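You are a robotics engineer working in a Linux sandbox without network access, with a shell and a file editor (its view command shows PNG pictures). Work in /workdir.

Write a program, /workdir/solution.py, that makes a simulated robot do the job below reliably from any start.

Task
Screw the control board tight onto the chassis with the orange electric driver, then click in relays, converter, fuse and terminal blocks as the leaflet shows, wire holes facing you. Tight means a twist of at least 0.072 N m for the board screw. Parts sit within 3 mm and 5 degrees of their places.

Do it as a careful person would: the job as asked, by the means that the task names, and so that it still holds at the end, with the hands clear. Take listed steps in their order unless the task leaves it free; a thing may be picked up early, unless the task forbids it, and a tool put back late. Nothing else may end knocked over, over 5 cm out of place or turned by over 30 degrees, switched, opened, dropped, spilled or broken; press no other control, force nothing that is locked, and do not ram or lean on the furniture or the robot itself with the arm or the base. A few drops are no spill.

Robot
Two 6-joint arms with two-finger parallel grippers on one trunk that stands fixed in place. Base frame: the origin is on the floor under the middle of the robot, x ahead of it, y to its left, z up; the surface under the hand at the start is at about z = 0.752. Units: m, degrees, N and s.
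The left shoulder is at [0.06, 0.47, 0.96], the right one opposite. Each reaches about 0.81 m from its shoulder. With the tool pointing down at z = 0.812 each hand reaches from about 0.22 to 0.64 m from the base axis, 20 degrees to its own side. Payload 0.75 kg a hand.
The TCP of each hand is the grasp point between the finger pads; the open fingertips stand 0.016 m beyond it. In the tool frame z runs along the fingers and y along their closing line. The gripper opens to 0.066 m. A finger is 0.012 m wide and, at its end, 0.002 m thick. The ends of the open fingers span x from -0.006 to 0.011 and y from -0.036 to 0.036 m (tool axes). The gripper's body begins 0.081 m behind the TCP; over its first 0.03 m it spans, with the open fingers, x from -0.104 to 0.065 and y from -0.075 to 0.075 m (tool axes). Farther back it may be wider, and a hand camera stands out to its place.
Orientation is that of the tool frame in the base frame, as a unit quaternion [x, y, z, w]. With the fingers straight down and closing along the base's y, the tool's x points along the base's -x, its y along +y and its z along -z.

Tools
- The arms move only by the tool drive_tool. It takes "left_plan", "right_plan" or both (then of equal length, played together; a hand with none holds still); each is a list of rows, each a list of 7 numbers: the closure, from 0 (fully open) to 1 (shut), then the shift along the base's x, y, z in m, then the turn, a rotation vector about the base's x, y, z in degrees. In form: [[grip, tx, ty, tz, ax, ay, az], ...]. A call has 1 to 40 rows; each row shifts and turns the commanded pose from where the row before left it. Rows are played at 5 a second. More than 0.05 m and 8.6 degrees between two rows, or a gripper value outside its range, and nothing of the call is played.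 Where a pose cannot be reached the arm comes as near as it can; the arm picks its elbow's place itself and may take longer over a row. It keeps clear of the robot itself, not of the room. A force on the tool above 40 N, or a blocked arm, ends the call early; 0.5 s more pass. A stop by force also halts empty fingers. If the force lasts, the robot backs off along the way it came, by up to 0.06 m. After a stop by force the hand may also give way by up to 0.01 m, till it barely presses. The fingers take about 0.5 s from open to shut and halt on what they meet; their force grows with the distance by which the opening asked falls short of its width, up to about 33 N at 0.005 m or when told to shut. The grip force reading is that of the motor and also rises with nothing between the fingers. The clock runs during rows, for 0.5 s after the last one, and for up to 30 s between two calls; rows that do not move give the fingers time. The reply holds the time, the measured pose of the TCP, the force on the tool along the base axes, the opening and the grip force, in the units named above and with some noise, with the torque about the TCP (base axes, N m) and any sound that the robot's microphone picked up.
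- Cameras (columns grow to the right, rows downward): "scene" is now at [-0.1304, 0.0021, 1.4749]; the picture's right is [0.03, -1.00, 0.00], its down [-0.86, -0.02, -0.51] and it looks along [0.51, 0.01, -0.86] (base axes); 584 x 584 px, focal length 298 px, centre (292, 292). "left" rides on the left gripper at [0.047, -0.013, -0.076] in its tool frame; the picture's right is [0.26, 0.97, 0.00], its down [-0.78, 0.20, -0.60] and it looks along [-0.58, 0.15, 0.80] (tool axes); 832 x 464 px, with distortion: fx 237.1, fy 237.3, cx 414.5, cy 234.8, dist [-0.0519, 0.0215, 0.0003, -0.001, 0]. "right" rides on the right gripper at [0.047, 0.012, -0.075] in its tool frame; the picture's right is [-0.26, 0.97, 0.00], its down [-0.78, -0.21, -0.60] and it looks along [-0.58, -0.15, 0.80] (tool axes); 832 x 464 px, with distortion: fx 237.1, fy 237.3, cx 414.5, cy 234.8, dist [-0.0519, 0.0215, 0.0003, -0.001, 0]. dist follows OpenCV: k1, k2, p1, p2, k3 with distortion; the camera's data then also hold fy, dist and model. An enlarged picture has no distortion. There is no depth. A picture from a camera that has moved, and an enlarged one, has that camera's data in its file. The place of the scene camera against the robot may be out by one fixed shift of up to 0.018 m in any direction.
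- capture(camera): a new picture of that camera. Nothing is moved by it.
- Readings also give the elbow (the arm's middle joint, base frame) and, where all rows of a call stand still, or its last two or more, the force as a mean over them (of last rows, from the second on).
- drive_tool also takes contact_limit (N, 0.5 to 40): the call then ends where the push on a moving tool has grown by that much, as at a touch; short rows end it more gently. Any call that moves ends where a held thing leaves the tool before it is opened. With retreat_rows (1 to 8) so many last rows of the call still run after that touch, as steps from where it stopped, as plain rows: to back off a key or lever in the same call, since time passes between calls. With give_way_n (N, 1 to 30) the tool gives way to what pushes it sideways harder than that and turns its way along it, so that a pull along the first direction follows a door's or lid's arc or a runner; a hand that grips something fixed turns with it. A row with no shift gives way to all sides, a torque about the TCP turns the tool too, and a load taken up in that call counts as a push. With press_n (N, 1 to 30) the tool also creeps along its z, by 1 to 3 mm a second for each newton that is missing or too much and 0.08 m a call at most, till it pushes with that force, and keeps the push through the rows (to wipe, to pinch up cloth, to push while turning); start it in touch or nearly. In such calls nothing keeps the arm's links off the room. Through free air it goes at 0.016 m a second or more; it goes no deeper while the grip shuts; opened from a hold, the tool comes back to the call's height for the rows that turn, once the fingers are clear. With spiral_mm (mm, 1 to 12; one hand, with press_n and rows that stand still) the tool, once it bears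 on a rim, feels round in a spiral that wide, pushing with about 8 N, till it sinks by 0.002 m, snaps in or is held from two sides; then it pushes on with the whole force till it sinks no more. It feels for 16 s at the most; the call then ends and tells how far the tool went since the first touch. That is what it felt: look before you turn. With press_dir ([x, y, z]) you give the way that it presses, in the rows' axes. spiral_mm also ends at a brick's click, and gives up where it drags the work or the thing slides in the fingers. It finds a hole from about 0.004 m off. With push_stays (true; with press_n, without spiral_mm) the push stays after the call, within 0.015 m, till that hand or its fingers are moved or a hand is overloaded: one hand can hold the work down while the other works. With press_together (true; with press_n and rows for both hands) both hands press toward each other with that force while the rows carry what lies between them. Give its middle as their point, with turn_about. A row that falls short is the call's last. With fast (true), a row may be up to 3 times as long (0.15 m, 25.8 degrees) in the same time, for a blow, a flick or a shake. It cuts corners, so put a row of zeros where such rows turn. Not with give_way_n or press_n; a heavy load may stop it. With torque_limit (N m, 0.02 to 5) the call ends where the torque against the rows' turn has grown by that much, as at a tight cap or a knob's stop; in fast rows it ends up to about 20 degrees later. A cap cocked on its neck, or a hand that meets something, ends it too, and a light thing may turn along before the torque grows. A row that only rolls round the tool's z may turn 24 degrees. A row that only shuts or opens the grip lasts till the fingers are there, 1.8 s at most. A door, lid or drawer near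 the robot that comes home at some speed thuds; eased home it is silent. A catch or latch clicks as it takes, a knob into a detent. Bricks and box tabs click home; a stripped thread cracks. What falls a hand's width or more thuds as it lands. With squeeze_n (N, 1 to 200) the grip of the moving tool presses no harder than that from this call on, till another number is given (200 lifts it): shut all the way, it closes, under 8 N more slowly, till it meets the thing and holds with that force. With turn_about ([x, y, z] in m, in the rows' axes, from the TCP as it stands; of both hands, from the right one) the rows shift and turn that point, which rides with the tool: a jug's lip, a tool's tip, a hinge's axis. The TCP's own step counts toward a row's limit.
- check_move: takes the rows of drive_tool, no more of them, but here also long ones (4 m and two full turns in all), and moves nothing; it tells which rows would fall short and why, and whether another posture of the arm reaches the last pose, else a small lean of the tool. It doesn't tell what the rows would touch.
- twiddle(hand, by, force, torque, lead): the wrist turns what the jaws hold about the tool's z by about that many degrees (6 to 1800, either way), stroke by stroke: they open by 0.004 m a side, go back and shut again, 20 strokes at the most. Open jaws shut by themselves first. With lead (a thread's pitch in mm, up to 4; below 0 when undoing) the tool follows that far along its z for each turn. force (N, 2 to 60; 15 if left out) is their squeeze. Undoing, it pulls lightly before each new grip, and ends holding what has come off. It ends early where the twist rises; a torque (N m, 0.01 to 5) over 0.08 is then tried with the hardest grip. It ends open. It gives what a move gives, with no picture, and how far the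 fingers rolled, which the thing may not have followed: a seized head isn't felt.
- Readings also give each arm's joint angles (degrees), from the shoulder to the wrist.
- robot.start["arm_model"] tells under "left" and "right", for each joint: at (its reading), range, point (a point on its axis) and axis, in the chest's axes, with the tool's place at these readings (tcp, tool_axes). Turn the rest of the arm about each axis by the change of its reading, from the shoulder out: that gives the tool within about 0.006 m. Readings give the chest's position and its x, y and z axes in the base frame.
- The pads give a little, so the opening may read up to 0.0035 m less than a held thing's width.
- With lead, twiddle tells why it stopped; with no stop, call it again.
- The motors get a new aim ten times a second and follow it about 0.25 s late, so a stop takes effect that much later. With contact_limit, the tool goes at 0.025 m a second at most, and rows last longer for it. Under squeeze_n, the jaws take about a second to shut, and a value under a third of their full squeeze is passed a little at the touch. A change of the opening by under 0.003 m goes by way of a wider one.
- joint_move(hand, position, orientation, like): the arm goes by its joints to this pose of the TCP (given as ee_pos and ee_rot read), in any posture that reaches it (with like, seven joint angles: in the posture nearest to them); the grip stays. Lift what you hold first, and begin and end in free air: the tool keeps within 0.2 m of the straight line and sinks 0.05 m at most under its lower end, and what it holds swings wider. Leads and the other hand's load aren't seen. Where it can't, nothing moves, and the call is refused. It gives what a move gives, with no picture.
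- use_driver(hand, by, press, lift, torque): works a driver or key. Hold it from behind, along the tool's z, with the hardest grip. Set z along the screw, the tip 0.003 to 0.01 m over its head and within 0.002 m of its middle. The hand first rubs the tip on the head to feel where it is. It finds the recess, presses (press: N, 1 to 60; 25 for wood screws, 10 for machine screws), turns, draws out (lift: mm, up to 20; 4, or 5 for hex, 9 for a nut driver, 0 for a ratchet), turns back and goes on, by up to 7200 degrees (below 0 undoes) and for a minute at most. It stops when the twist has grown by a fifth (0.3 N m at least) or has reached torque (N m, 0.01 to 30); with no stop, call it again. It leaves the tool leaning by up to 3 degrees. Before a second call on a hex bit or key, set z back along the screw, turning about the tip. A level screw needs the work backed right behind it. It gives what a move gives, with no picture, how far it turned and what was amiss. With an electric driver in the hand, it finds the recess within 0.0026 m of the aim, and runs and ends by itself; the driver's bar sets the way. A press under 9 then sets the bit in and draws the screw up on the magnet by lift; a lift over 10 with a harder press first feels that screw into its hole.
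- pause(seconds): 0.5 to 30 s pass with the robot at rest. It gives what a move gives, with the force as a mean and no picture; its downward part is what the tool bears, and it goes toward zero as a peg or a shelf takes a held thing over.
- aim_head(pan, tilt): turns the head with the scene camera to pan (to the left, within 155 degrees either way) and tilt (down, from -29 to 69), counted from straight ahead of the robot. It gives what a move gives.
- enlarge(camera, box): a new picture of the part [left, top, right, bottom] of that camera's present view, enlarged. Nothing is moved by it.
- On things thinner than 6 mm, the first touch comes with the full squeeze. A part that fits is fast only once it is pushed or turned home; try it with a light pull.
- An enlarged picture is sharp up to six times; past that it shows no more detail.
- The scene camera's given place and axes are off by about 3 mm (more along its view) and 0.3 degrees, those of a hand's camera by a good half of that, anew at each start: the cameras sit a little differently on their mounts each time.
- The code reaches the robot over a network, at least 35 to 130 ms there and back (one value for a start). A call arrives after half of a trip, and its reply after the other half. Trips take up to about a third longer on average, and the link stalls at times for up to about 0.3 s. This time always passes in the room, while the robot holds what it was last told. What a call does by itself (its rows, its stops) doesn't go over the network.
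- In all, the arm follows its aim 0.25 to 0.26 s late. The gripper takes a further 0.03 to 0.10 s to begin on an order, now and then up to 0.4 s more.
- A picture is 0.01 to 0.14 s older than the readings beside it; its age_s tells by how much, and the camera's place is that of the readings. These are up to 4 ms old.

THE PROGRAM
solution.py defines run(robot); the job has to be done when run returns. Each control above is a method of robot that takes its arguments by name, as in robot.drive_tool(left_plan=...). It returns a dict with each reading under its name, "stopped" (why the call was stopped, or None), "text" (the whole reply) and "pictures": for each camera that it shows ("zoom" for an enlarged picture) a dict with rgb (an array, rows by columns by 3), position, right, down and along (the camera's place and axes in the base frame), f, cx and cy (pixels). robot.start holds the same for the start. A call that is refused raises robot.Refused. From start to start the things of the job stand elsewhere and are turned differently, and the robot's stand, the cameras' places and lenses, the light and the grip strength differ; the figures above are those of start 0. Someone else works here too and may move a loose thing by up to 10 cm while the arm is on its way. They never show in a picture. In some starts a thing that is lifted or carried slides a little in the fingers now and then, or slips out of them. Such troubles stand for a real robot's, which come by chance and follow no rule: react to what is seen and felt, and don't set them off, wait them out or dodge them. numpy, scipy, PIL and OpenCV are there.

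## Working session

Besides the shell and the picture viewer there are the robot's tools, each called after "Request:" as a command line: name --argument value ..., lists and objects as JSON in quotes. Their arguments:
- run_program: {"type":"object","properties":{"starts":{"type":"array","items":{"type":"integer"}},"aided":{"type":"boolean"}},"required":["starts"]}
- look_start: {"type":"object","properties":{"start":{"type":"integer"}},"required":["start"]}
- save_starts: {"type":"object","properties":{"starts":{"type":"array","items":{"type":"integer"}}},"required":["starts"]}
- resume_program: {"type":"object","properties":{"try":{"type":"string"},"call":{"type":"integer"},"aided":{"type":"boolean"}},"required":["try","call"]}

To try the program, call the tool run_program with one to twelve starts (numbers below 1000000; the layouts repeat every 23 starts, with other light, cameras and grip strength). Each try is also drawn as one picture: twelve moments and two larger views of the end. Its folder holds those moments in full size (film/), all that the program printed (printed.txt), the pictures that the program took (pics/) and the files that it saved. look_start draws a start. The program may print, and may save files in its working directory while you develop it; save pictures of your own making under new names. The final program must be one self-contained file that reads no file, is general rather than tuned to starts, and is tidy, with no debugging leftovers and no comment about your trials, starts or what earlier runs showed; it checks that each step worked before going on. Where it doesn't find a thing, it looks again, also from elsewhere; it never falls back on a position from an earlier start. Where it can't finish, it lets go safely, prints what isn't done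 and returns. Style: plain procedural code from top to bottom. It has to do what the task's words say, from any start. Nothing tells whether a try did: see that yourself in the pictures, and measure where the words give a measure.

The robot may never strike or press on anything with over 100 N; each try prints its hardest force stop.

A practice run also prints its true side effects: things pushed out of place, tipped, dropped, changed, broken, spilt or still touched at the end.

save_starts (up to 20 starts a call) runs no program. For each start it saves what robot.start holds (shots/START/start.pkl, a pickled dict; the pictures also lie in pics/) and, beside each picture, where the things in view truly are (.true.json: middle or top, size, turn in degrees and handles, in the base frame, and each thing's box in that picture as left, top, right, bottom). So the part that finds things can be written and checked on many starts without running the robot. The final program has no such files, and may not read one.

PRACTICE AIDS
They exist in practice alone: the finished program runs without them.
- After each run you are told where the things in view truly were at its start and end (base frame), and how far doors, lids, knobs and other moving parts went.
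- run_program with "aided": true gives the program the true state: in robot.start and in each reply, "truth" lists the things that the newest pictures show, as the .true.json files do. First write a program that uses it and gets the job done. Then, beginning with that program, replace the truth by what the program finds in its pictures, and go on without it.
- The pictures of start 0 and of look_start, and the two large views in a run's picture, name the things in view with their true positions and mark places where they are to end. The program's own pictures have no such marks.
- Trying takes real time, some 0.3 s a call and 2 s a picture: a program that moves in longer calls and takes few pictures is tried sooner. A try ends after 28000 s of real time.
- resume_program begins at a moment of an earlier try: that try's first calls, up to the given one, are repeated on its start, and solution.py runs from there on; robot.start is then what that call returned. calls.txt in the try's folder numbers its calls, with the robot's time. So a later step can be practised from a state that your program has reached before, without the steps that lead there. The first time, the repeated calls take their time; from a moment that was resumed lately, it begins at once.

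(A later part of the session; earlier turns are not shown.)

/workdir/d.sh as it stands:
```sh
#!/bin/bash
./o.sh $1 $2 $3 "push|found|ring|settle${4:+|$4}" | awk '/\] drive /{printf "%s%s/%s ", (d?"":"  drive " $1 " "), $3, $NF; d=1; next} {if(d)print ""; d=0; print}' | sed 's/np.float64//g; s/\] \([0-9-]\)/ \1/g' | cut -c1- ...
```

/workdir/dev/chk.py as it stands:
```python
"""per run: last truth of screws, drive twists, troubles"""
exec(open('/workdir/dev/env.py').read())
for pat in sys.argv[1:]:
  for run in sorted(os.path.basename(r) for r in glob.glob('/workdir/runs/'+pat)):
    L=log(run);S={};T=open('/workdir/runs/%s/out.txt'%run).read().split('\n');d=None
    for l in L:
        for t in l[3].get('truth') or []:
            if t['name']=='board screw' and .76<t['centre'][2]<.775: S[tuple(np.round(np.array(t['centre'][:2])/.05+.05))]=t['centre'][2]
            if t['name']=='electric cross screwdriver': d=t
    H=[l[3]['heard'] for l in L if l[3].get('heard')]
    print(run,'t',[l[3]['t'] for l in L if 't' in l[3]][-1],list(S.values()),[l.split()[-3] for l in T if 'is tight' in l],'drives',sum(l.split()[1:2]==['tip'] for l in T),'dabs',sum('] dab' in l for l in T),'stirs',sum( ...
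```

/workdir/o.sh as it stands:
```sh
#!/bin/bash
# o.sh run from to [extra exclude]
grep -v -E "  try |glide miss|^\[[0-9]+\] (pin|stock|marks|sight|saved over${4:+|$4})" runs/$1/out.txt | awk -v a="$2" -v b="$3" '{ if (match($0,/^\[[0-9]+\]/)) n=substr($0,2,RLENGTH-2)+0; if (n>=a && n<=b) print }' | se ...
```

Request:
run_program --starts '[102,117,118,119,120,121,122,123,124,125,126,127]' --aided true

```text
start 102: the program ran to its end; ended at 996 s after 772 calls; force stops 0; side effects: none; picture: runs/032_start102/film.png
truly, at the start (base frame, m): control board middle [0.403, 0.302, 0.775], turned -94.0 degrees; board screw middle [0.417, -0.168, 0.75], turned -152.0 degrees; board screw middle [0.404, -0.309, 0.743], turned -96.0 degrees; board screw middle [0.338, -0.112, 0.75], turned -47.0 degrees; blue relay middle [0.497, 0.522, 0.757], turned -152.0 degrees; yellow relay middle [0.633, 0.262, 0.761], turned -1.0 degrees; yellow relay middle [0.553, 0.304, 0.761], turned -13.0 degrees; blue relay middle [0.616, 0.382, 0.761], turned -122.0 degrees; white converter middle [0.728, 0.339, 0.749], turned -47.0 degrees; red fuse carrier middle [0.441, 0.484, 0.753], turned -135.0 degrees; grey terminal block middle [0.391, -0.299, 0.751], turned -156.0 degrees; green terminal block middle [0.579, -0.175, 0.751], turned 159.0 degrees; orange terminal block middle [0.548, -0.262, 0.751], turned -28.0 degrees; control chassis middle [0.48, 0.0, 0.765], turned -90.0 degrees; electric cross screwdriver middle [0.624, -0.288, 0.899], turned -90.0 degrees; terminal tray middle [0.465, -0.32, 0.744], turned -90.0 degrees
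truly, at the end (base frame, m): control board middle [0.48, 0.0, 0.785], turned -90.0 degrees; board screw middle [0.543, -0.1, 0.766], turned 48.0 degrees; board screw middle [0.417, -0.1, 0.766], turned -158.0 degrees; board screw middle [0.543, 0.1, 0.766], turned -106.0 degrees; blue relay middle [0.528, 0.056, 0.792], turned -90.0 degrees; yellow relay middle [0.528, 0.019, 0.792], turned -90.0 degrees; yellow relay middle [0.528, -0.019, 0.792], turned -90.0 degrees; blue relay middle [0.528, -0.056, 0.792], turned -90.0 degrees; white converter middle [0.478, 0.058, 0.784], turned -90.0 degrees; red fuse carrier middle [0.478, -0.055, 0.788], turned -90.0 degrees; grey terminal block middle [0.423, -0.006, 0.786], turned -90.0 degrees; green terminal block middle [0.423, 0.048, 0.786], turned -90.0 degrees; orange terminal block middle [0.423, -0.052, 0.786], turned -90.0 degrees
truly, parts that move: way bar (green end pushed in: it drives in; red: o slides from -5 (shut) to 5 (open) mm: 5 at the start, 5 to 5 on the way, 5 at the end; electric cross screwdriver shaft turns from 0 (shut) to 360 (open) degrees: -0 at the start, -11047.9 to -0 on the way, -11047.8 at the end
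done 23 of 23
While trying to set a screw at (-63, -100): no hand can get at the screw
While trying to click in the blue relay at (48.3, 56.3): the blue relay isn't where it was seen

start 117: the program ran to its end; ended at 673 s after 612 calls; force stops 1, the hardest at 42 N; side effects: none; picture: runs/032_start117/film.png
truly, at the start (base frame, m): control board middle [0.351, 0.364, 0.775], turned -96.0 degrees; board screw middle [0.389, -0.276, 0.747], turned 98.0 degrees; board screw middle [0.262, -0.013, 0.75], turned 18.0 degrees; board screw middle [0.574, -0.071, 0.75], turned -171.0 degrees; blue relay middle [0.57, 0.473, 0.761], turned 161.0 degrees; yellow relay middle [0.51, 0.415, 0.761], turned 158.0 degrees; yellow relay middle [0.566, 0.252, 0.757], turned 103.0 degrees; blue relay middle [0.597, -0.001, 0.757], turned -41.0 degrees; white converter middle [0.425, 0.638, 0.749], turned -74.0 degrees; red fuse carrier middle [0.605, 0.174, 0.753], turned 163.0 degrees; grey terminal block middle [0.302, -0.048, 0.751], turned 101.0 degrees; green terminal block middle [0.296, -0.378, 0.751], turned 133.0 degrees; orange terminal block middle [0.359, -0.106, 0.751], turned -35.0 degrees; electric cross screwdriver middle [0.574, -0.188, 0.899], turned -90.0 degrees; control chassis middle [0.43, 0.1, 0.765], turned -90.0 degrees; way bar (green end pushed in: it drives in; red: o middle [0.569, -0.188, 0.848], slid to 0.005 (shut -0.005, open 0.005)
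truly, at the end (base frame, m): control board middle [0.431, 0.101, 0.785], turned -90.0 degrees; board screw middle [0.493, 0.2, 0.77], turned 48.0 degrees; board screw middle [0.493, 0.0, 0.77], turned -111.0 degrees; blue relay middle [0.57, 0.473, 0.761], turned 161.0 degrees; yellow relay middle [0.51, 0.415, 0.761], turned 158.0 degrees; yellow relay middle [0.566, 0.252, 0.757], turned 103.0 degrees; blue relay middle [0.597, -0.001, 0.757], turned -41.0 degrees; white converter middle [0.425, 0.638, 0.749], turned -74.0 degrees; red fuse carrier middle [0.605, 0.174, 0.753], turned 163.0 degrees; grey terminal block middle [0.302, -0.048, 0.751], turned 101.0 degrees; green terminal block middle [0.296, -0.378, 0.751], turned 133.0 degrees; orange terminal block middle [0.359, -0.106, 0.751], turned -35.0 degrees; board rest middle [0.351, 0.364, 0.75], turned -96.0 degrees
truly, parts that move: way bar (green end pushed in: it drives in; red: o slides from -5 (shut) to 5 (open) mm: 5 at the start, 5 to 5 on the way, 5 at the end; electric cross screwdriver shaft turns from 0 (shut) to 360 (open) degrees: -0 at the start, -0 to -0 on the way, -0 at the end
done 8 of 23
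While trying to set a screw at (-63, -100): the right arm was stopped on its way
While trying to set a screw at (-63, -100): no hand can get at the screw
While trying to set a screw at (-63, -100): no hand can get at the screw
While trying to set a screw at (-63, -100): no screw is to be seen
While trying to set a screw at (-63, -100): no hand can get at the screw
While trying to set a screw at (-63, -100): no hand can get at the screw

start 118: the program ran to its end; ended at 923 s after 693 calls; force stops 0; side effects: none; picture: runs/032_start118/film.png
truly, at the start (base frame, m): control board middle [0.393, 0.323, 0.775], turned -92.0 degrees; board screw middle [0.29, 0.099, 0.75], turned -83.0 degrees; board screw middle [0.395, -0.485, 0.75], turned -31.0 degrees; board screw middle [0.304, -0.357, 0.75], turned -3.0 degrees; board screw middle [0.391, -0.434, 0.75], turned -54.0 degrees; blue relay middle [0.604, 0.318, 0.761], turned 101.0 degrees; yellow relay middle [0.626, 0.091, 0.757], turned -141.0 degrees; yellow relay middle [0.457, 0.462, 0.757], turned 89.0 degrees; blue relay middle [0.549, 0.365, 0.761], turned 28.0 degrees; white converter middle [0.698, 0.192, 0.749], turned 34.0 degrees; red fuse carrier middle [0.592, 0.515, 0.753], turned -117.0 degrees; grey terminal block middle [0.328, -0.049, 0.751], turned 106.0 degrees; green terminal block middle [0.548, -0.383, 0.751], turned -69.0 degrees; orange terminal block middle [0.508, -0.179, 0.751], turned -85.0 degrees; electric cross screwdriver middle [0.624, -0.287, 0.899], turned -90.0 degrees; control chassis middle [0.48, 0.0, 0.765], turned -90.0 degrees
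truly, at the end (base frame, m): control board middle [0.48, 0.0, 0.785], turned -90.0 degrees; board screw middle [0.542, 0.1, 0.766], turned -131.0 degrees; board screw middle [0.417, -0.1, 0.766], turned -114.0 degrees; blue relay middle [0.527, 0.056, 0.792], turned 90.0 degrees; yellow relay middle [0.527, -0.019, 0.792], turned -90.0 degrees; yellow relay middle [0.528, 0.019, 0.792], turned -90.0 degrees; blue relay middle [0.527, -0.056, 0.793], turned 90.0 degrees; white converter middle [0.478, 0.058, 0.784], turned 89.0 degrees; red fuse carrier middle [0.477, -0.055, 0.788], turned 90.0 degrees; grey terminal block middle [0.423, -0.006, 0.786], turned -90.0 degrees; green terminal block middle [0.423, 0.048, 0.786], turned -90.0 degrees; orange terminal block middle [0.422, -0.052, 0.786], turned -90.0 degrees
truly, parts that move: way bar (green end pushed in: it drives in; red: o slides from -5 (shut) to 5 (open) mm: 5 at the start, 5 to 5 on the way, 5 at the end; electric cross screwdriver shaft turns from 0 (shut) to 360 (open) degrees: -0 at the start, -14235.5 to -0 on the way, -14235.5 at the end
done 23 of 23

start 119: the program ran to its end; ended at 914 s after 705 calls; force stops 0; side effects: none; picture: runs/032_start119/film.png
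truly, at the start (base frame, m): control board middle [0.348, 0.289, 0.775], turned -86.0 degrees; board screw middle [0.575, -0.228, 0.75], turned -52.0 degrees; board screw middle [0.418, -0.474, 0.754], turned 157.0 degrees; board screw middle [0.369, -0.25, 0.75], turned 88.0 degrees; board screw middle [0.565, -0.146, 0.75], turned -111.0 degrees; blue relay middle [0.633, -0.008, 0.757], turned -93.0 degrees; yellow relay middle [0.278, 0.001, 0.757], turned 96.0 degrees; yellow relay middle [0.563, 0.228, 0.761], turned 74.0 degrees; blue relay middle [0.287, 0.124, 0.757], turned -35.0 degrees; white converter middle [0.646, 0.23, 0.749], turned -21.0 degrees; red fuse carrier middle [0.514, 0.288, 0.757], turned 160.0 degrees; grey terminal block middle [0.389, -0.519, 0.751], turned -77.0 degrees; green terminal block middle [0.294, -0.188, 0.751], turned -7.0 degrees; orange terminal block middle [0.476, -0.52, 0.751], turned -64.0 degrees; control chassis middle [0.43, -0.05, 0.765], turned -90.0 degrees; electric cross screwdriver middle [0.574, -0.338, 0.899], turned -90.0 degrees
truly, at the end (base frame, m): control board middle [0.43, -0.05, 0.785], turned -90.0 degrees; board screw middle [0.493, -0.15, 0.766], turned 90.0 degrees; board screw middle [0.367, -0.15, 0.766], turned 62.0 degrees; blue relay middle [0.478, -0.106, 0.792], turned -90.0 degrees; yellow relay middle [0.478, -0.031, 0.792], turned 90.0 degrees; yellow relay middle [0.478, -0.068, 0.793], turned 90.0 degrees; blue relay middle [0.478, 0.007, 0.792], turned 90.0 degrees; white converter middle [0.428, 0.008, 0.784], turned -90.0 degrees; red fuse carrier middle [0.428, -0.105, 0.787], turned 91.0 degrees; grey terminal block middle [0.373, -0.056, 0.786], turned -90.0 degrees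; green terminal block middle [0.373, -0.002, 0.786], turned -90.0 degrees; orange terminal block middle [0.373, -0.102, 0.786], turned -90.0 degrees; cross screwdriver middle [0.575, -0.424, 0.841], turned -90.0 degrees; terminal tray middle [0.415, -0.37, 0.744], turned -90.0 degrees; electric cross screwdriver middle [0.573, -0.337, 0.899], turned -89.0 degrees
truly, parts that move: way bar (green end pushed in: it drives in; red: o slides from -5 (shut) to 5 (open) mm: 5 at the start, 5 to 5 on the way, 5 at the end; electric cross screwdriver shaft turns from 0 (shut) to 360 (open) degrees: -0 at the start, -13876.2 to -0 on the way, -13876.2 at the end
done 23 of 23
While trying to seat the board: the board has left the left hand

start 120: the program ran to its end; ended at 958 s after 690 calls; force stops 0; side effects: none; picture: runs/032_start120/film.png
truly, at the start (base frame, m): control board middle [0.36, 0.332, 0.775], turned -87.0 degrees; board screw middle [0.366, -0.457, 0.75], turned 124.0 degrees; board screw middle [0.6, -0.133, 0.75], turned -168.0 degrees; board screw middle [0.396, -0.454, 0.75], turned -92.0 degrees; blue relay middle [0.572, 0.202, 0.761], turned 165.0 degrees; yellow relay middle [0.46, 0.496, 0.757], turned 134.0 degrees; yellow relay middle [0.582, 0.496, 0.757], turned 13.0 degrees; blue relay middle [0.723, 0.404, 0.757], turned 91.0 degrees; white converter middle [0.568, 0.346, 0.753], turned -18.0 degrees; red fuse carrier middle [0.648, 0.059, 0.753], turned 172.0 degrees; grey terminal block middle [0.356, -0.171, 0.751], turned -51.0 degrees; green terminal block middle [0.344, -0.082, 0.751], turned -25.0 degrees; orange terminal block middle [0.562, -0.391, 0.751], turned 140.0 degrees; control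 chassis middle [0.48, 0.0, 0.765], turned -90.0 degrees; terminal tray middle [0.474, -0.295, 0.744], turned -88.0 degrees; electric cross screwdriver middle [0.624, -0.288, 0.899], turned -90.0 degrees
truly, at the end (base frame, m): control board middle [0.48, 0.0, 0.785], turned -90.0 degrees; blue relay middle [0.528, -0.056, 0.792], turned 90.0 degrees; yellow relay middle [0.528, 0.019, 0.792], turned -90.0 degrees; yellow relay middle [0.528, -0.019, 0.792], turned -89.0 degrees; blue relay middle [0.528, 0.056, 0.792], turned 90.0 degrees; white converter middle [0.478, 0.058, 0.784], turned -90.0 degrees; red fuse carrier middle [0.478, -0.055, 0.787], turned 90.0 degrees; grey terminal block middle [0.423, -0.006, 0.786], turned -90.0 degrees; green terminal block middle [0.423, 0.048, 0.786], turned -90.0 degrees; orange terminal block middle [0.423, -0.052, 0.786], turned -90.0 degrees
truly, parts that move: way bar (green end pushed in: it drives in; red: o slides from -5 (shut) to 5 (open) mm: 5 at the start, 5 to 5 on the way, 5 at the end; electric cross screwdriver shaft turns from 0 (shut) to 360 (open) degrees: -0 at the start, -11157.7 to -0 on the way, -11157.7 at the end
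done 23 of 23

start 121: the program ran to its end; ended at 1029 s after 699 calls; force stops 0; side effects: none; picture: runs/032_start121/film.png
truly, at the start (base frame, m): control board middle [0.465, 0.232, 0.775], turned -97.0 degrees; board screw middle [0.364, -0.508, 0.75], turned 18.0 degrees; board screw middle [0.405, -0.221, 0.75], turned 98.0 degrees; board screw middle [0.359, -0.195, 0.75], turned -163.0 degrees; board screw middle [0.394, -0.13, 0.75], turned 165.0 degrees; blue relay middle [0.658, 0.322, 0.761], turned -52.0 degrees; yellow relay middle [0.382, -0.035, 0.757], turned 12.0 degrees; yellow relay middle [0.653, 0.243, 0.761], turned -70.0 degrees; blue relay middle [0.609, 0.379, 0.761], turned 96.0 degrees; white converter middle [0.509, 0.414, 0.749], turned 178.0 degrees; red fuse carrier middle [0.673, 0.171, 0.757], turned -134.0 degrees; grey terminal block middle [0.546, -0.56, 0.751], turned 161.0 degrees; green terminal block middle [0.434, -0.425, 0.751], turned 116.0 degrees; orange terminal block middle [0.451, -0.245, 0.751], turned -78.0 degrees; control chassis middle [0.53, -0.05, 0.765], turned -90.0 degrees; relay tray middle [0.635, 0.27, 0.744], turned -90.0 degrees
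truly, at the end (base frame, m): control board middle [0.53, -0.05, 0.785], turned -90.0 degrees; board screw middle [0.467, -0.15, 0.766], turned -56.0 degrees; board screw middle [0.467, 0.05, 0.766], turned 100.0 degrees; board screw middle [0.593, -0.15, 0.766], turned 6.0 degrees; board screw middle [0.593, 0.05, 0.766], turned 47.0 degrees; blue relay middle [0.578, -0.106, 0.792], turned 90.0 degrees; yellow relay middle [0.577, -0.031, 0.793], turned -91.0 degrees; yellow relay middle [0.577, -0.069, 0.793], turned 89.0 degrees; blue relay middle [0.577, 0.007, 0.792], turned 89.0 degrees; white converter middle [0.528, 0.008, 0.784], turned 90.0 degrees; red fuse carrier middle [0.528, -0.105, 0.787], turned 90.0 degrees; grey terminal block middle [0.473, -0.056, 0.786], turned -90.0 degrees; green terminal block middle [0.473, -0.002, 0.786], turned -90.0 degrees; orange terminal block middle [0.473, -0.102, 0.786], turned -89.0 degrees
truly, parts that move: way bar (green end pushed in: it drives in; red: o slides from -5 (shut) to 5 (open) mm: 5 at the start, 5 to 5 on the way, 5 at the end; electric cross screwdriver shaft turns from 0 (shut) to 360 (open) degrees: -0 at the start, -12246.8 to -0 on the way, -12246.8 at the end
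done 23 of 23
While trying to click in the yellow relay at (48.3, -19): the yellow relay isn't where it was seen

start 122: the program ran to its end; ended at 918 s after 656 calls; force stops 0; side effects: none; picture: runs/032_start122/film.png
truly, at the start (base frame, m): control board middle [0.37, 0.365, 0.775], turned -91.0 degrees; board screw middle [0.292, -0.338, 0.75], turned -167.0 degrees; board screw middle [0.418, -0.234, 0.754], turned -43.0 degrees; board screw middle [0.312, -0.064, 0.75], turned -177.0 degrees; board screw middle [0.293, -0.375, 0.75], turned 112.0 degrees; blue relay middle [0.578, 0.097, 0.757], turned -113.0 degrees; yellow relay middle [0.299, 0.214, 0.757], turned -103.0 degrees; yellow relay middle [0.505, 0.281, 0.761], turned 41.0 degrees; blue relay middle [0.471, 0.571, 0.757], turned 168.0 degrees; white converter middle [0.637, 0.368, 0.749], turned 5.0 degrees; red fuse carrier middle [0.56, 0.393, 0.757], turned -129.0 degrees; grey terminal block middle [0.395, -0.407, 0.751], turned -89.0 degrees; green terminal block middle [0.513, -0.133, 0.751], turned -19.0 degrees; orange terminal block middle [0.416, -0.152, 0.755], turned 76.0 degrees; control chassis middle [0.43, 0.05, 0.765], turned -90.0 degrees; electric cross screwdriver middle [0.574, -0.237, 0.899], turned -90.0 degrees
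truly, at the end (base frame, m): control board middle [0.43, 0.051, 0.785], turned -90.0 degrees; board screw middle [0.367, -0.049, 0.766], turned 21.0 degrees; blue relay middle [0.478, -0.006, 0.792], turned -91.0 degrees; yellow relay middle [0.478, 0.032, 0.792], turned -91.0 degrees; yellow relay middle [0.478, 0.069, 0.792], turned -90.0 degrees; blue relay middle [0.478, 0.106, 0.792], turned 90.0 degrees; white converter middle [0.428, 0.109, 0.784], turned -90.0 degrees; red fuse carrier middle [0.428, -0.004, 0.787], turned 90.0 degrees; grey terminal block middle [0.373, 0.045, 0.786], turned -90.0 degrees; green terminal block middle [0.373, 0.099, 0.786], turned -90.0 degrees; orange terminal block middle [0.373, -0.001, 0.786], turned -90.0 degrees; board rest middle [0.37, 0.365, 0.75], turned -91.0 degrees
truly, parts that move: way bar (green end pushed in: it drives in; red: o slides from -5 (shut) to 5 (open) mm: 5 at the start, 5 to 5 on the way, 5 at the end; electric cross screwdriver shaft turns from 0 (shut) to 360 (open) degrees: -0 at the start, -10817.4 to -0 on the way, -10817.4 at the end
done 23 of 23

start 123: the program ran to its end; ended at 861 s after 637 calls; force stops 0; side effects: none; picture: runs/032_start123/film.png
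truly, at the start (base frame, m): control board middle [0.365, 0.26, 0.775], turned -90.0 degrees; board screw middle [0.352, 0.12, 0.75], turned 135.0 degrees; board screw middle [0.263, -0.061, 0.75], turned 75.0 degrees; board screw middle [0.272, -0.03, 0.75], turned -134.0 degrees; blue relay middle [0.565, -0.104, 0.757], turned -49.0 degrees; yellow relay middle [0.652, 0.225, 0.757], turned 92.0 degrees; yellow relay middle [0.563, 0.195, 0.761], turned 151.0 degrees; blue relay middle [0.587, -0.029, 0.757], turned 87.0 degrees; white converter middle [0.469, 0.432, 0.749], turned -18.0 degrees; red fuse carrier middle [0.42, 0.12, 0.753], turned 139.0 degrees; grey terminal block middle [0.507, -0.394, 0.751], turned -46.0 degrees; green terminal block middle [0.462, -0.318, 0.751], turned 179.0 degrees; orange terminal block middle [0.433, -0.56, 0.751], turned 27.0 degrees; relay tray middle [0.535, 0.27, 0.744], turned -90.0 degrees; control chassis middle [0.43, -0.05, 0.765], turned -90.0 degrees; electric cross screwdriver middle [0.574, -0.338, 0.899], turned -90.0 degrees
truly, at the end (base frame, m): control board middle [0.43, -0.051, 0.785], turned -90.0 degrees; board screw middle [0.367, -0.15, 0.766], turned -32.0 degrees; blue relay middle [0.477, 0.005, 0.792], turned -89.0 degrees; yellow relay middle [0.478, -0.069, 0.792], turned -90.0 degrees; yellow relay middle [0.478, -0.032, 0.792], turned 90.0 degrees; blue relay middle [0.478, -0.107, 0.792], turned 90.0 degrees; white converter middle [0.427, 0.007, 0.784], turned -90.0 degrees; red fuse carrier middle [0.428, -0.106, 0.788], turned 91.0 degrees; grey terminal block middle [0.373, -0.057, 0.786], turned -90.0 degrees; green terminal block middle [0.372, -0.003, 0.786], turned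 -90.0 degrees; orange terminal block middle [0.373, -0.103, 0.786], turned -89.0 degrees; cross screwdriver middle [0.575, -0.424, 0.841], turned -90.0 degrees; terminal tray middle [0.407, -0.382, 0.744], turned -83.0 degrees
truly, parts that move: way bar (green end pushed in: it drives in; red: o slides from -5 (shut) to 5 (open) mm: 5 at the start, 5 to 5 on the way, 5 at the end; electric cross screwdriver shaft turns from 0 (shut) to 360 (open) degrees: -0 at the start, -10990.1 to -0 on the way, -10990 at the end
done 23 of 23
While trying to click in the yellow relay at (48.3, 19): the yellow relay isn't where it was seen

start 124: the program ran to its end; ended at 847 s after 652 calls; force stops 0; side effects: none; picture: runs/032_start124/film.png
truly, at the start (base frame, m): control board middle [0.415, 0.41, 0.775], turned -90.0 degrees; board screw middle [0.347, 0.252, 0.75], turned 98.0 degrees; board screw middle [0.39, -0.235, 0.75], turned -157.0 degrees; board screw middle [0.362, -0.014, 0.75], turned -87.0 degrees; blue relay middle [0.625, 0.187, 0.757], turned -25.0 degrees; yellow relay middle [0.298, 0.35, 0.757], turned -61.0 degrees; yellow relay middle [0.427, 0.27, 0.757], turned 101.0 degrees; blue relay middle [0.577, 0.506, 0.761], turned 149.0 degrees; white converter middle [0.655, 0.386, 0.753], turned 139.0 degrees; red fuse carrier middle [0.473, 0.554, 0.753], turned -61.0 degrees; grey terminal block middle [0.339, -0.255, 0.751], turned -162.0 degrees; green terminal block middle [0.363, -0.315, 0.751], turned -142.0 degrees; orange terminal block middle [0.39, -0.404, 0.751], turned 27.0 degrees; electric cross screwdriver middle [0.624, -0.188, 0.899], turned -90.0 degrees; control chassis middle [0.48, 0.1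, 0.765], turned -90.0 degrees; terminal tray middle [0.465, -0.22, 0.744], turned -90.0 degrees
truly, at the end (base frame, m): control board middle [0.48, 0.1, 0.785], turned -90.0 degrees; board screw middle [0.543, 0.2, 0.766], turned 19.0 degrees; blue relay middle [0.528, 0.044, 0.792], turned -90.0 degrees; yellow relay middle [0.528, 0.081, 0.792], turned 91.0 degrees; yellow relay middle [0.528, 0.119, 0.792], turned 90.0 degrees; blue relay middle [0.528, 0.156, 0.792], turned 90.0 degrees; white converter middle [0.478, 0.158, 0.784], turned 90.0 degrees; red fuse carrier middle [0.478, 0.045, 0.787], turned -90.0 degrees; grey terminal block middle [0.423, 0.094, 0.786], turned -90.0 degrees; green terminal block middle [0.423, 0.148, 0.786], turned -90.0 degrees; orange terminal block middle [0.423, 0.048, 0.786], turned -91.0 degrees; board rest middle [0.415, 0.41, 0.75], turned -90.0 degrees
truly, parts that move: way bar (green end pushed in: it drives in; red: o slides from -5 (shut) to 5 (open) mm: 5 at the start, 5 to 5 on the way, 5 at the end; electric cross screwdriver shaft turns from 0 (shut) to 360 (open) degrees: -0 at the start, -11783.3 to 0.1 on the way, -11783.3 at the end
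done 23 of 23

start 125: the program ran to its end; ended at 908 s after 676 calls; force stops 0; side effects: none; picture: runs/032_start125/film.png
truly, at the start (base frame, m): control board middle [0.403, 0.302, 0.775], turned -94.0 degrees; board screw middle [0.417, -0.168, 0.75], turned -152.0 degrees; board screw middle [0.338, -0.112, 0.75], turned -47.0 degrees; blue relay middle [0.497, 0.522, 0.757], turned -152.0 degrees; yellow relay middle [0.633, 0.262, 0.761], turned -1.0 degrees; yellow relay middle [0.553, 0.304, 0.761], turned -13.0 degrees; blue relay middle [0.616, 0.382, 0.761], turned -122.0 degrees; white converter middle [0.728, 0.339, 0.749], turned -47.0 degrees; red fuse carrier middle [0.441, 0.484, 0.753], turned -135.0 degrees; grey terminal block middle [0.391, -0.299, 0.751], turned -156.0 degrees; green terminal block middle [0.579, -0.175, 0.751], turned 159.0 degrees; orange terminal block middle [0.548, -0.262, 0.751], turned -28.0 degrees; relay tray middle [0.585, 0.32, 0.744], turned -90.0 degrees; control chassis middle [0.48, 0.0, 0.765], turned -90.0 degrees; electric cross screwdriver middle [0.624, -0.288, 0.899], turned -90.0 degrees; way bar (green end pushed in: it drives in; red: o middle [0.619, -0.288, 0.848], slid to 0.005 (shut -0.005, open 0.005)
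truly, at the end (base frame, m): control board middle [0.48, 0.0, 0.785], turned -90.0 degrees; board screw middle [0.417, -0.1, 0.766], turned -169.0 degrees; blue relay middle [0.528, -0.056, 0.792], turned 90.0 degrees; yellow relay middle [0.528, 0.019, 0.792], turned -91.0 degrees; yellow relay middle [0.528, -0.019, 0.792], turned -90.0 degrees; blue relay middle [0.528, 0.056, 0.792], turned -90.0 degrees; white converter middle [0.478, 0.058, 0.784], turned -90.0 degrees; red fuse carrier middle [0.478, -0.055, 0.787], turned -88.0 degrees; grey terminal block middle [0.423, -0.007, 0.786], turned -90.0 degrees; green terminal block middle [0.423, 0.047, 0.786], turned -90.0 degrees; orange terminal block middle [0.423, -0.053, 0.786], turned -90.0 degrees
truly, parts that move: way bar (green end pushed in: it drives in; red: o slides from -5 (shut) to 5 (open) mm: 5 at the start, 5 to 5 on the way, 5 at the end; electric cross screwdriver shaft turns from 0 (shut) to 360 (open) degrees: -0 at the start, -10967.3 to -0 on the way, -10967.1 at the end
done 23 of 23

start 126: the program ran to its end; ended at 606 s after 476 calls; force stops 0; side effects: none; picture: runs/032_start126/film.png
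truly, at the start (base frame, m): control board middle [0.384, 0.392, 0.775], turned -93.0 degrees; board screw middle [0.624, 0.02, 0.75], turned -70.0 degrees; board screw middle [0.43, -0.08, 0.75], turned 51.0 degrees; board screw middle [0.339, -0.335, 0.75], turned -23.0 degrees; blue relay middle [0.733, 0.499, 0.757], turned 124.0 degrees; yellow relay middle [0.565, 0.426, 0.761], turned 53.0 degrees; yellow relay middle [0.559, 0.509, 0.761], turned 5.0 degrees; blue relay middle [0.566, 0.56, 0.761], turned 159.0 degrees; white converter middle [0.632, 0.105, 0.749], turned -67.0 degrees; red fuse carrier middle [0.672, 0.436, 0.753], turned -132.0 degrees; grey terminal block middle [0.341, 0.027, 0.751], turned -31.0 degrees; green terminal block middle [0.542, -0.235, 0.751], turned -127.0 degrees; orange terminal block middle [0.615, -0.108, 0.751], turned -174.0 degrees; control chassis middle [0.48, 0.1, 0.765], turned -90.0 degrees; terminal tray middle [0.465, -0.22, 0.744], turned -90.0 degrees; electric cross screwdriver middle [0.624, -0.188, 0.899], turned -90.0 degrees
truly, at the end (base frame, m): control board middle [0.479, 0.101, 0.785], turned -90.0 degrees; board screw middle [0.543, 0.2, 0.766], turned -84.0 degrees; blue relay middle [0.733, 0.499, 0.757], turned 124.0 degrees; yellow relay middle [0.565, 0.426, 0.761], turned 53.0 degrees; yellow relay middle [0.559, 0.509, 0.761], turned 5.0 degrees; blue relay middle [0.566, 0.56, 0.761], turned 159.0 degrees; white converter middle [0.632, 0.105, 0.749], turned -67.0 degrees; red fuse carrier middle [0.672, 0.436, 0.753], turned -132.0 degrees; grey terminal block middle [0.341, 0.027, 0.751], turned -31.0 degrees; green terminal block middle [0.542, -0.235, 0.751], turned -127.0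 degrees; orange terminal block middle [0.615, -0.108, 0.751], turned -174.0 degrees; board rest middle [0.384, 0.392, 0.75], turned -93.0 degrees
truly, parts that move: way bar (green end pushed in: it drives in; red: o slides from -5 (shut) to 5 (open) mm: 5 at the start, 5 to 5 on the way, 5 at the end; electric cross screwdriver shaft turns from 0 (shut) to 360 (open) degrees: -0 at the start, -12539.8 to -0 on the way, -12539.8 at the end
done 13 of 23
While trying to put the driver back: the hands can't meet at the driver
While trying to put the driver back: the hands can't meet at the driver
While trying to put the driver back: the hands can't meet at the driver
While trying to put the driver back: the hands can't meet at the driver
While trying to put the driver back: the hands can't meet at the driver
While trying to put the driver back: the hands can't meet at the driver
While clearing the left hand: the hands can't meet at the driver
While clearing the left hand: the hands can't meet at the driver

start 127: the program ran to its end; ended at 909 s after 690 calls; force stops 0; side effects: none; picture: runs/032_start127/film.png
truly, at the start (base frame, m): control board middle [0.324, 0.156, 0.775], turned -90.0 degrees; board screw middle [0.449, -0.457, 0.754], turned -175.0 degrees; board screw middle [0.303, -0.331, 0.75], turned -49.0 degrees; board screw middle [0.351, -0.407, 0.75], turned 173.0 degrees; blue relay middle [0.66, 0.176, 0.757], turned 56.0 degrees; yellow relay middle [0.592, -0.132, 0.757], turned -14.0 degrees; yellow relay middle [0.585, -0.017, 0.757], turned -170.0 degrees; blue relay middle [0.68, 0.254, 0.757], turned 161.0 degrees; white converter middle [0.388, 0.305, 0.749], turned 127.0 degrees; red fuse carrier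 middle [0.571, -0.087, 0.753], turned -159.0 degrees; grey terminal block middle [0.292, -0.547, 0.751], turned -149.0 degrees; green terminal block middle [0.563, -0.233, 0.751], turned 109.0 degrees; orange terminal block middle [0.38, -0.327, 0.751], turned 24.0 degrees; electric cross screwdriver middle [0.574, -0.438, 0.899], turned -90.0 degrees; way bar (green end pushed in: it drives in; red: o middle [0.569, -0.438, 0.848], slid to 0.005 (shut -0.005, open 0.005); control chassis middle [0.43, -0.15, 0.765], turned -90.0 degrees
truly, at the end (base frame, m): control board middle [0.43, -0.15, 0.785], turned -90.0 degrees; board screw middle [0.493, -0.05, 0.766], turned 58.0 degrees; board screw middle [0.367, -0.25, 0.766], turned -61.0 degrees; blue relay middle [0.478, -0.094, 0.792], turned -89.0 degrees; yellow relay middle [0.478, -0.131, 0.792], turned 91.0 degrees; yellow relay middle [0.478, -0.169, 0.792], turned -90.0 degrees; blue relay middle [0.478, -0.206, 0.792], turned 90.0 degrees; white converter middle [0.428, -0.092, 0.784], turned 90.0 degrees; red fuse carrier middle [0.428, -0.205, 0.787], turned -90.0 degrees; grey terminal block middle [0.373, -0.156, 0.786], turned -89.0 degrees; green terminal block middle [0.373, -0.102, 0.786], turned -90.0 degrees; orange terminal block middle [0.373, -0.202, 0.786], turned -90.0 degrees; cross screwdriver middle [0.575, -0.524, 0.841], turned -90.0 degrees; electric cross screwdriver middle [0.577, -0.439, 0.899], turned -90.0 degrees; terminal tray middle [0.446, -0.44, 0.744], turned -78.0 degrees; way bar (green end pushed in: it drives in; red: o middle [0.571, -0.439, 0.849], slid to 0.005 (shut -0.005, open 0.005)
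truly, parts that move: way bar (green end pushed in: it drives in; red: o slides from -5 (shut) to 5 (open) mm: 5 at the start, 5 to 5 on the way, 5 at the end; electric cross screwdriver shaft turns from 0 (shut) to 360 (open) degrees: -0 at the start, -15391.5 to -0 on the way, -15391.5 at the end
done 23 of 23
```

```bash
cd /workdir; python3 dev/chk.py '032*'; grep -n "While\|found screw\|STEP [3-9]\|plan \|  # " runs/032_start117/out.txt | sed -E 's/\[ +/[/g; s/ +/ /g' | cut -c1-220 | head -50
```

```text
032_start102 t 995.5 [0.766, 0.766, 0.766, 0.766] ['0.4', '0.37', '0.45', '0.3'] drives 4 dabs 8 stirs 9 (-89.0, 0.899) {'snap': 9}
032_start117 t 673.2 [0.77, 0.77, 0.77, 0.762] [] drives 0 dabs 11 stirs 0 (-90.0, 0.899) {}
032_start118 t 922.5 [0.766, 0.766, 0.766, 0.766] ['0.24', '0.26', '0.29', '0.26'] drives 6 dabs 5 stirs 10 (-91.0, 0.899) {'snap': 9}
032_start119 t 914.0 [0.766, 0.766, 0.766, 0.766] ['0.29', '0.3', '0.21', '0.31'] drives 5 dabs 8 stirs 9 (-89.0, 0.899) {'snap': 9}
032_start120 t 958.1 [0.772, 0.766, 0.766, 0.766, 0.766] ['0.32', '0.2', '0.34', '0.26'] drives 4 dabs 7 stirs 9 (-90.0, 0.899) {'snap': 9}
032_start121 t 1029.2 [0.766, 0.766, 0.766, 0.766] ['0.43', '0.34', '0.37', '0.28'] drives 4 dabs 7 stirs 10 (-89.0, 0.899) {'snap': 9}
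032_start122 t 918.0 [0.766, 0.766, 0.766, 0.766] ['0.36', '0.19', '0.33', '0.19'] drives 4 dabs 5 stirs 9 (-91.0, 0.899) {'snap': 9}
032_start123 t 860.9 [0.766, 0.766, 0.766, 0.766] ['0.22', '0.22', '0.2', '0.34'] drives 4 dabs 7 stirs 9 (-90.0, 0.899) {'snap': 9}
032_start124 t 847.4 [0.766, 0.766, 0.766, 0.766] ['0.26', '0.2', '0.48', '0.37'] drives 4 dabs 8 stirs 10 (-90.0, 0.899) {'snap': 9}
032_start125 t 907.7 [0.766, 0.766, 0.766, 0.766] ['0.2', '0.2', '0.37', '0.44'] drives 4 dabs 6 stirs 9 (-90.0, 0.899) {'snap': 9}
032_start126 t 605.7 [0.771, 0.766, 0.766, 0.766, 0.766] ['0.36', '0.45', '0.24', '0.42'] drives 6 dabs 9 stirs 0 (-178.0, 0.772) {}
032_start127 t 908.8 [0.766, 0.766, 0.766, 0.766] ['0.25', '0.36', '0.2', '0.25'] drives 6 dabs 8 stirs 9 (-90.0, 0.899) {'snap': 9}
19:[17] found screw plate [311.93 -174.31 746. ] 0.231 0.0321 83 0.922 1.21
68:[17] found screw [497.52 -233.36 752. ] 0.935 0.0158 17 0.739 1.35
69:[17] found screw [581.57 -73.4 752. ] -0.0715 0.0113 10 0.526 1.11
70:[17] found screw [266.61 -17.28 752. ] 0.148 0.0181 12 0.571 1.08
71:[17] found screw [398.53 -281.67 748.01] -11.6 82 12 0.462 0.946
93:[38] STEP 3 fetch out what is hard to reach
127:[67] found screw [395.86 -277.57 748.01] -0.723 82 28 0.778 1.24
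129:[67] STEP 4 seat the board
130:[67] plan board [0.35 0.36 0.76] left cost 0.00549 pitch 0.302 width 0.0344 skew 0 stop None
165:[99] STEP 5 set a screw at (63, 100)
166:[99] plan screw [0.27 -0.02 0.75] left cost 0.01 pitch 0.106 width 0.009 skew 0 stop None
201:[129] STEP 6 set a screw at (-63, 100)
202:[129] plan screw [0.5 -0.23 0.75] right cost 4.42 pitch 45 width 0.009 skew 0 stop None
261:[178] STEP 7 set a screw at (63, -100)
262:[178] plan screw [0.58 -0.07 0.75] right cost 0.737 pitch 30 width 0.009 skew 0 stop None
301:[210] STEP 8 set a screw at (-63, -100)
302:[210] plan screw [0.4 -0.28 0.75] right cost 2.42 pitch 14.5 width 0.009 skew 0 stop None
369: # 263 drive_tool {'stopped': 'stopped in row 1 (right hand): the force on the tool passed its limit at 42 N (the readings are from after the stop); the commanded pose is now the measured one', 'stopped in row 1 (rig
371:While trying to set a screw at (-63, -100): the right arm was stopped on its way
415:[289] found screw [589.44 458.72 748. ] 32.4 82 15 0.714 0.877
449:[305] found screw [582.17 454.04 756. ] 0.442 0.00969 12 0.545 0.874
480:[330] found screw [325.61 -113.02 752. ] 0.000605 0.000857 8 0.4 0.976
489:[340] found screw [682.67 212.74 744. ] 173 82 14 0.5 1.24
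495:While trying to set a screw at (-63, -100): no hand can get at the screw
576:[389] found screw [290.96 -121.24 744. ] -88.7 82 15 0.75 0.901
586:[399] found screw [685.22 213.15 744. ] -6.79 82 15 0.517 1.03
595:While trying to set a screw at (-63, -100): no hand can get at the screw
693:[464] found screw [332.37 -297.51 752. ] -0.0807 0.00811 15 0.833 1.02
716:While trying to set a screw at (-63, -100): no screw is to be seen
775:[507] found screw [582.52 454.32 756. ] -0.0755 0.00744 12 0.545 0.889
802:[532] found screw [291.12 -117.47 744. ] 88.4 82 16 0.8 0.977
813:[542] found screw [684.18 212.21 744. ] 3.69 82 16 0.593 1.13
818:While trying to set a screw at (-63, -100): no hand can get at the screw
847:[559] found screw [582.56 454.38 756. ] -0.00932 0.00525 12 0.571 0.918
901:[596] found screw [291.03 -121.18 744. ] -88.5 82 17 0.85 1.02
910:[606] found screw [683.86 212.05 744. ] 174 82 14 0.5 1.32
916:While trying to set a screw at (-63, -100): no hand can get at the screw
```

```bash
cd /workdir && n=$(grep "STEP 9" runs/032_start126/out.txt | sed -E 's/\[([0-9]+)\].*/\1/'); ./d.sh 032_start126 $n 999 | head -70
```

```text
[264] saved step09 t=336 cpu=72
[264] STEP 9 tighten the screw at (-63, -100)
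[264] driver plan right 16.9 [0. 0. 0.2 45 [(0.3), 100.0, (0.3), 100.0]
[268] close driver 130 130 1.3 [-1.76 -0.07 0.62 0.57 0.21 0.74]
[270] near 241 0.984 0.983 [-0.29 -0.03 0.4 -0.01 -0.12 0.35]
[274] opening 41.8 42 [-0.89 -0.3 -0.27 0.15 -0.22 0.18]
[282] load 297 0.712 [2.98 0.38 1.39 -0.36 -1.71 -0.12] tip [-1.19 0.99 5.39]
[287] load 343 0.769 [-0.04 0.06 0.38 -0.19 0.1 -0.44] tip [0.2 -0.5 0.15]
[289] tip 216 0.74 [0.03 0.03 -0.1 ]
  drive [294 6.15/0.02 5.94/0.0 5.55/-0.04 4.86/0.05 4.29/0.01 3.86/-0.01 3.42/0.05 2.98/-0.04 2.82/0.03 2.62/-0.03 2.33/-0.02 2.03/-0.01 1.93/0.07 1.57/0.03 1.93/0.12 1.54/0.17 1.98/0.02] 
[315] load 344 0.78 [0.04 -0.52 -0.66 -0.69 -0.57 -0.54] tip [-1.4 -0.04 0.68]
[321] tip 235 0.813 [-0.26 0.09 -0.3 ]
  drive [327 2.57/-0.04 2.54/0.08 2.24/0.04 1.89/0.05 1.07/0.4] 
The screw at (-63, -100) is tight: it twists back with 0.36 N m.
[333] saved step10 t=413 cpu=76
[333] STEP 10 tighten the screw at (63, -100)
[340] load 373 0.857 [-0.76 -1.08 -0.04 -0.84 -1.77 -0.59] tip [-5.27 -0.31 4.02]
[345] load 394 0.86 [-0.21 0.09 0.01 -0.03 -0.03 -0.28] tip [-0.29 -0.47 0.09]
[347] tip 261 0.834 [0.1 -0.86 0.52]
  drive [352 6.22/0.03 5.99/0.05 5.41/0.0 4.61/0.03 3.83/-0.01 3.18/0.01 2.35/0.01 1.63/0.01 1.47/-0.02 0.488/0.46] 
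The screw at (63, -100) is tight: it twists back with 0.45 N m.
[363] saved step11 t=448 cpu=79
[363] STEP 11 tighten the screw at (-63, 100)
[363] meeting 1.18 [0.44 0. 0.81 90 [0. 0. 0.14] [-0.71 0. -0.71]
[367] load 228 0.814 [-1.17 -0.2 -0.55 0.49 0.15 0.9 ] tip [-0.77 0.54 -0.89]
[372] offered 102 1 [0.37 0.04 0.05 0.13 0.1 -0.4 ]
[374] opening 41.8 42 [0.95 -1.04 -0.49 0.16 -0.09 0.05]
[379] load 243 0.835 [-1.99 0.12 -0.46 0.04 0.01 0.09] tip [-1.98 0.2 -0.47]
[386] load 336 0.783 [0.1 -0.29 -0.02 0.52 -0.16 0.68] tip [-0.17 -0.04 0.26]
[391] load 381 0.839 [-0.12 -0.06 -0.29 0.07 0.02 -0. ] tip [-0.09 -0.18 -0.32]
[393] tip 203 0.738 [-0.18 -0.41 -0.42]
  drive [396 7.22/0.02 6.91/0.05 6.47/0.11 6.32/-0.04 5.75/-0.04 5.37/-0.05 5.16/-0.05 4.96/-0.07 4.21/0.02 3.81/-0.06 3.39/0.02 3/0.11 1.71/0.14 1.75/0.26] 
The screw at (-63, 100) is tight: it twists back with 0.24 N m.
[411] saved step12 t=518 cpu=86
[411] STEP 12 tighten the screw at (63, 100)
[418] load 377 0.818 [3.65 0.79 3.64 0.44 -1.45 0.43] tip [1.23 0.75 5.99]
[423] load 396 0.825 [-0.09 -0.12 0.23 0.13 0.02 0.17] tip [-0.05 -0.06 0.19]
[425] tip 249 0.877 [0.21 0.14 0.52]
  drive [431 5.6/0.02 5.36/-0.03 4.99/-0.06 4.52/0.05 4.04/-0.06 4.03/-0.01 3.61/0.06 3.36/0.04 2.96/-0.04 2.79/0.06 2.53/0.03 1.89/-0.09 1.56/0.09 1.16/-0.05 0.861/-0.07 0.628/0.03 1.29/0.01 1.03/0.03 1.45/0.06] 
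[454] load 382 0.781 [0.26 -0.19 -0.99 0.18 -3.33 -0.33] tip [-5.77 -1.05 4.38]
[460] tip 243 0.856 [-0.16 0.32 0.3 ]
  drive [463 1.69/0.01 0.761/-0.01 0.625/0.03 0.62/0.43] 
The screw at (63, 100) is tight: it twists back with 0.42 N m.
[468] saved step13 t=573 cpu=89
[468] STEP 13 put the driver back
While trying to put the driver back: the hands can't meet at the driver
[468] saved trouble t=573 cpu=90
While trying to put the driver back: the hands can't meet at the driver
[469] saved trouble t=577 cpu=92
While trying to put the driver back: the hands can't meet at the driver
[469] saved trouble t=577 cpu=93
While trying to put the driver back: the hands can't meet at the driver
[469] saved trouble t=577 cpu=94
While trying to put the driver back: the hands can't meet at the driver
[469] saved trouble t=577 cpu=96
While trying to put the driver back: the hands can't meet at the driver
[469] saved trouble t=577 cpu=97
While clearing the left hand: the hands can't meet at the driver
While clearing the left hand: the hands can't meet at the driver
 # 471 drive_tool {'stopped': "stopped in row 17 (left hand): the force on the tool changed by as much as was asked; the commanded pose now lies on the row's line, as far along as the tool got", 'stop
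[471] out of step left [-21.73 22.17 96.77 -41.87 31.66 69.36] [-21.75 24.65 98.01 -46.18 28.49 75.05]
[476] saved end t=606 cpu=100
```

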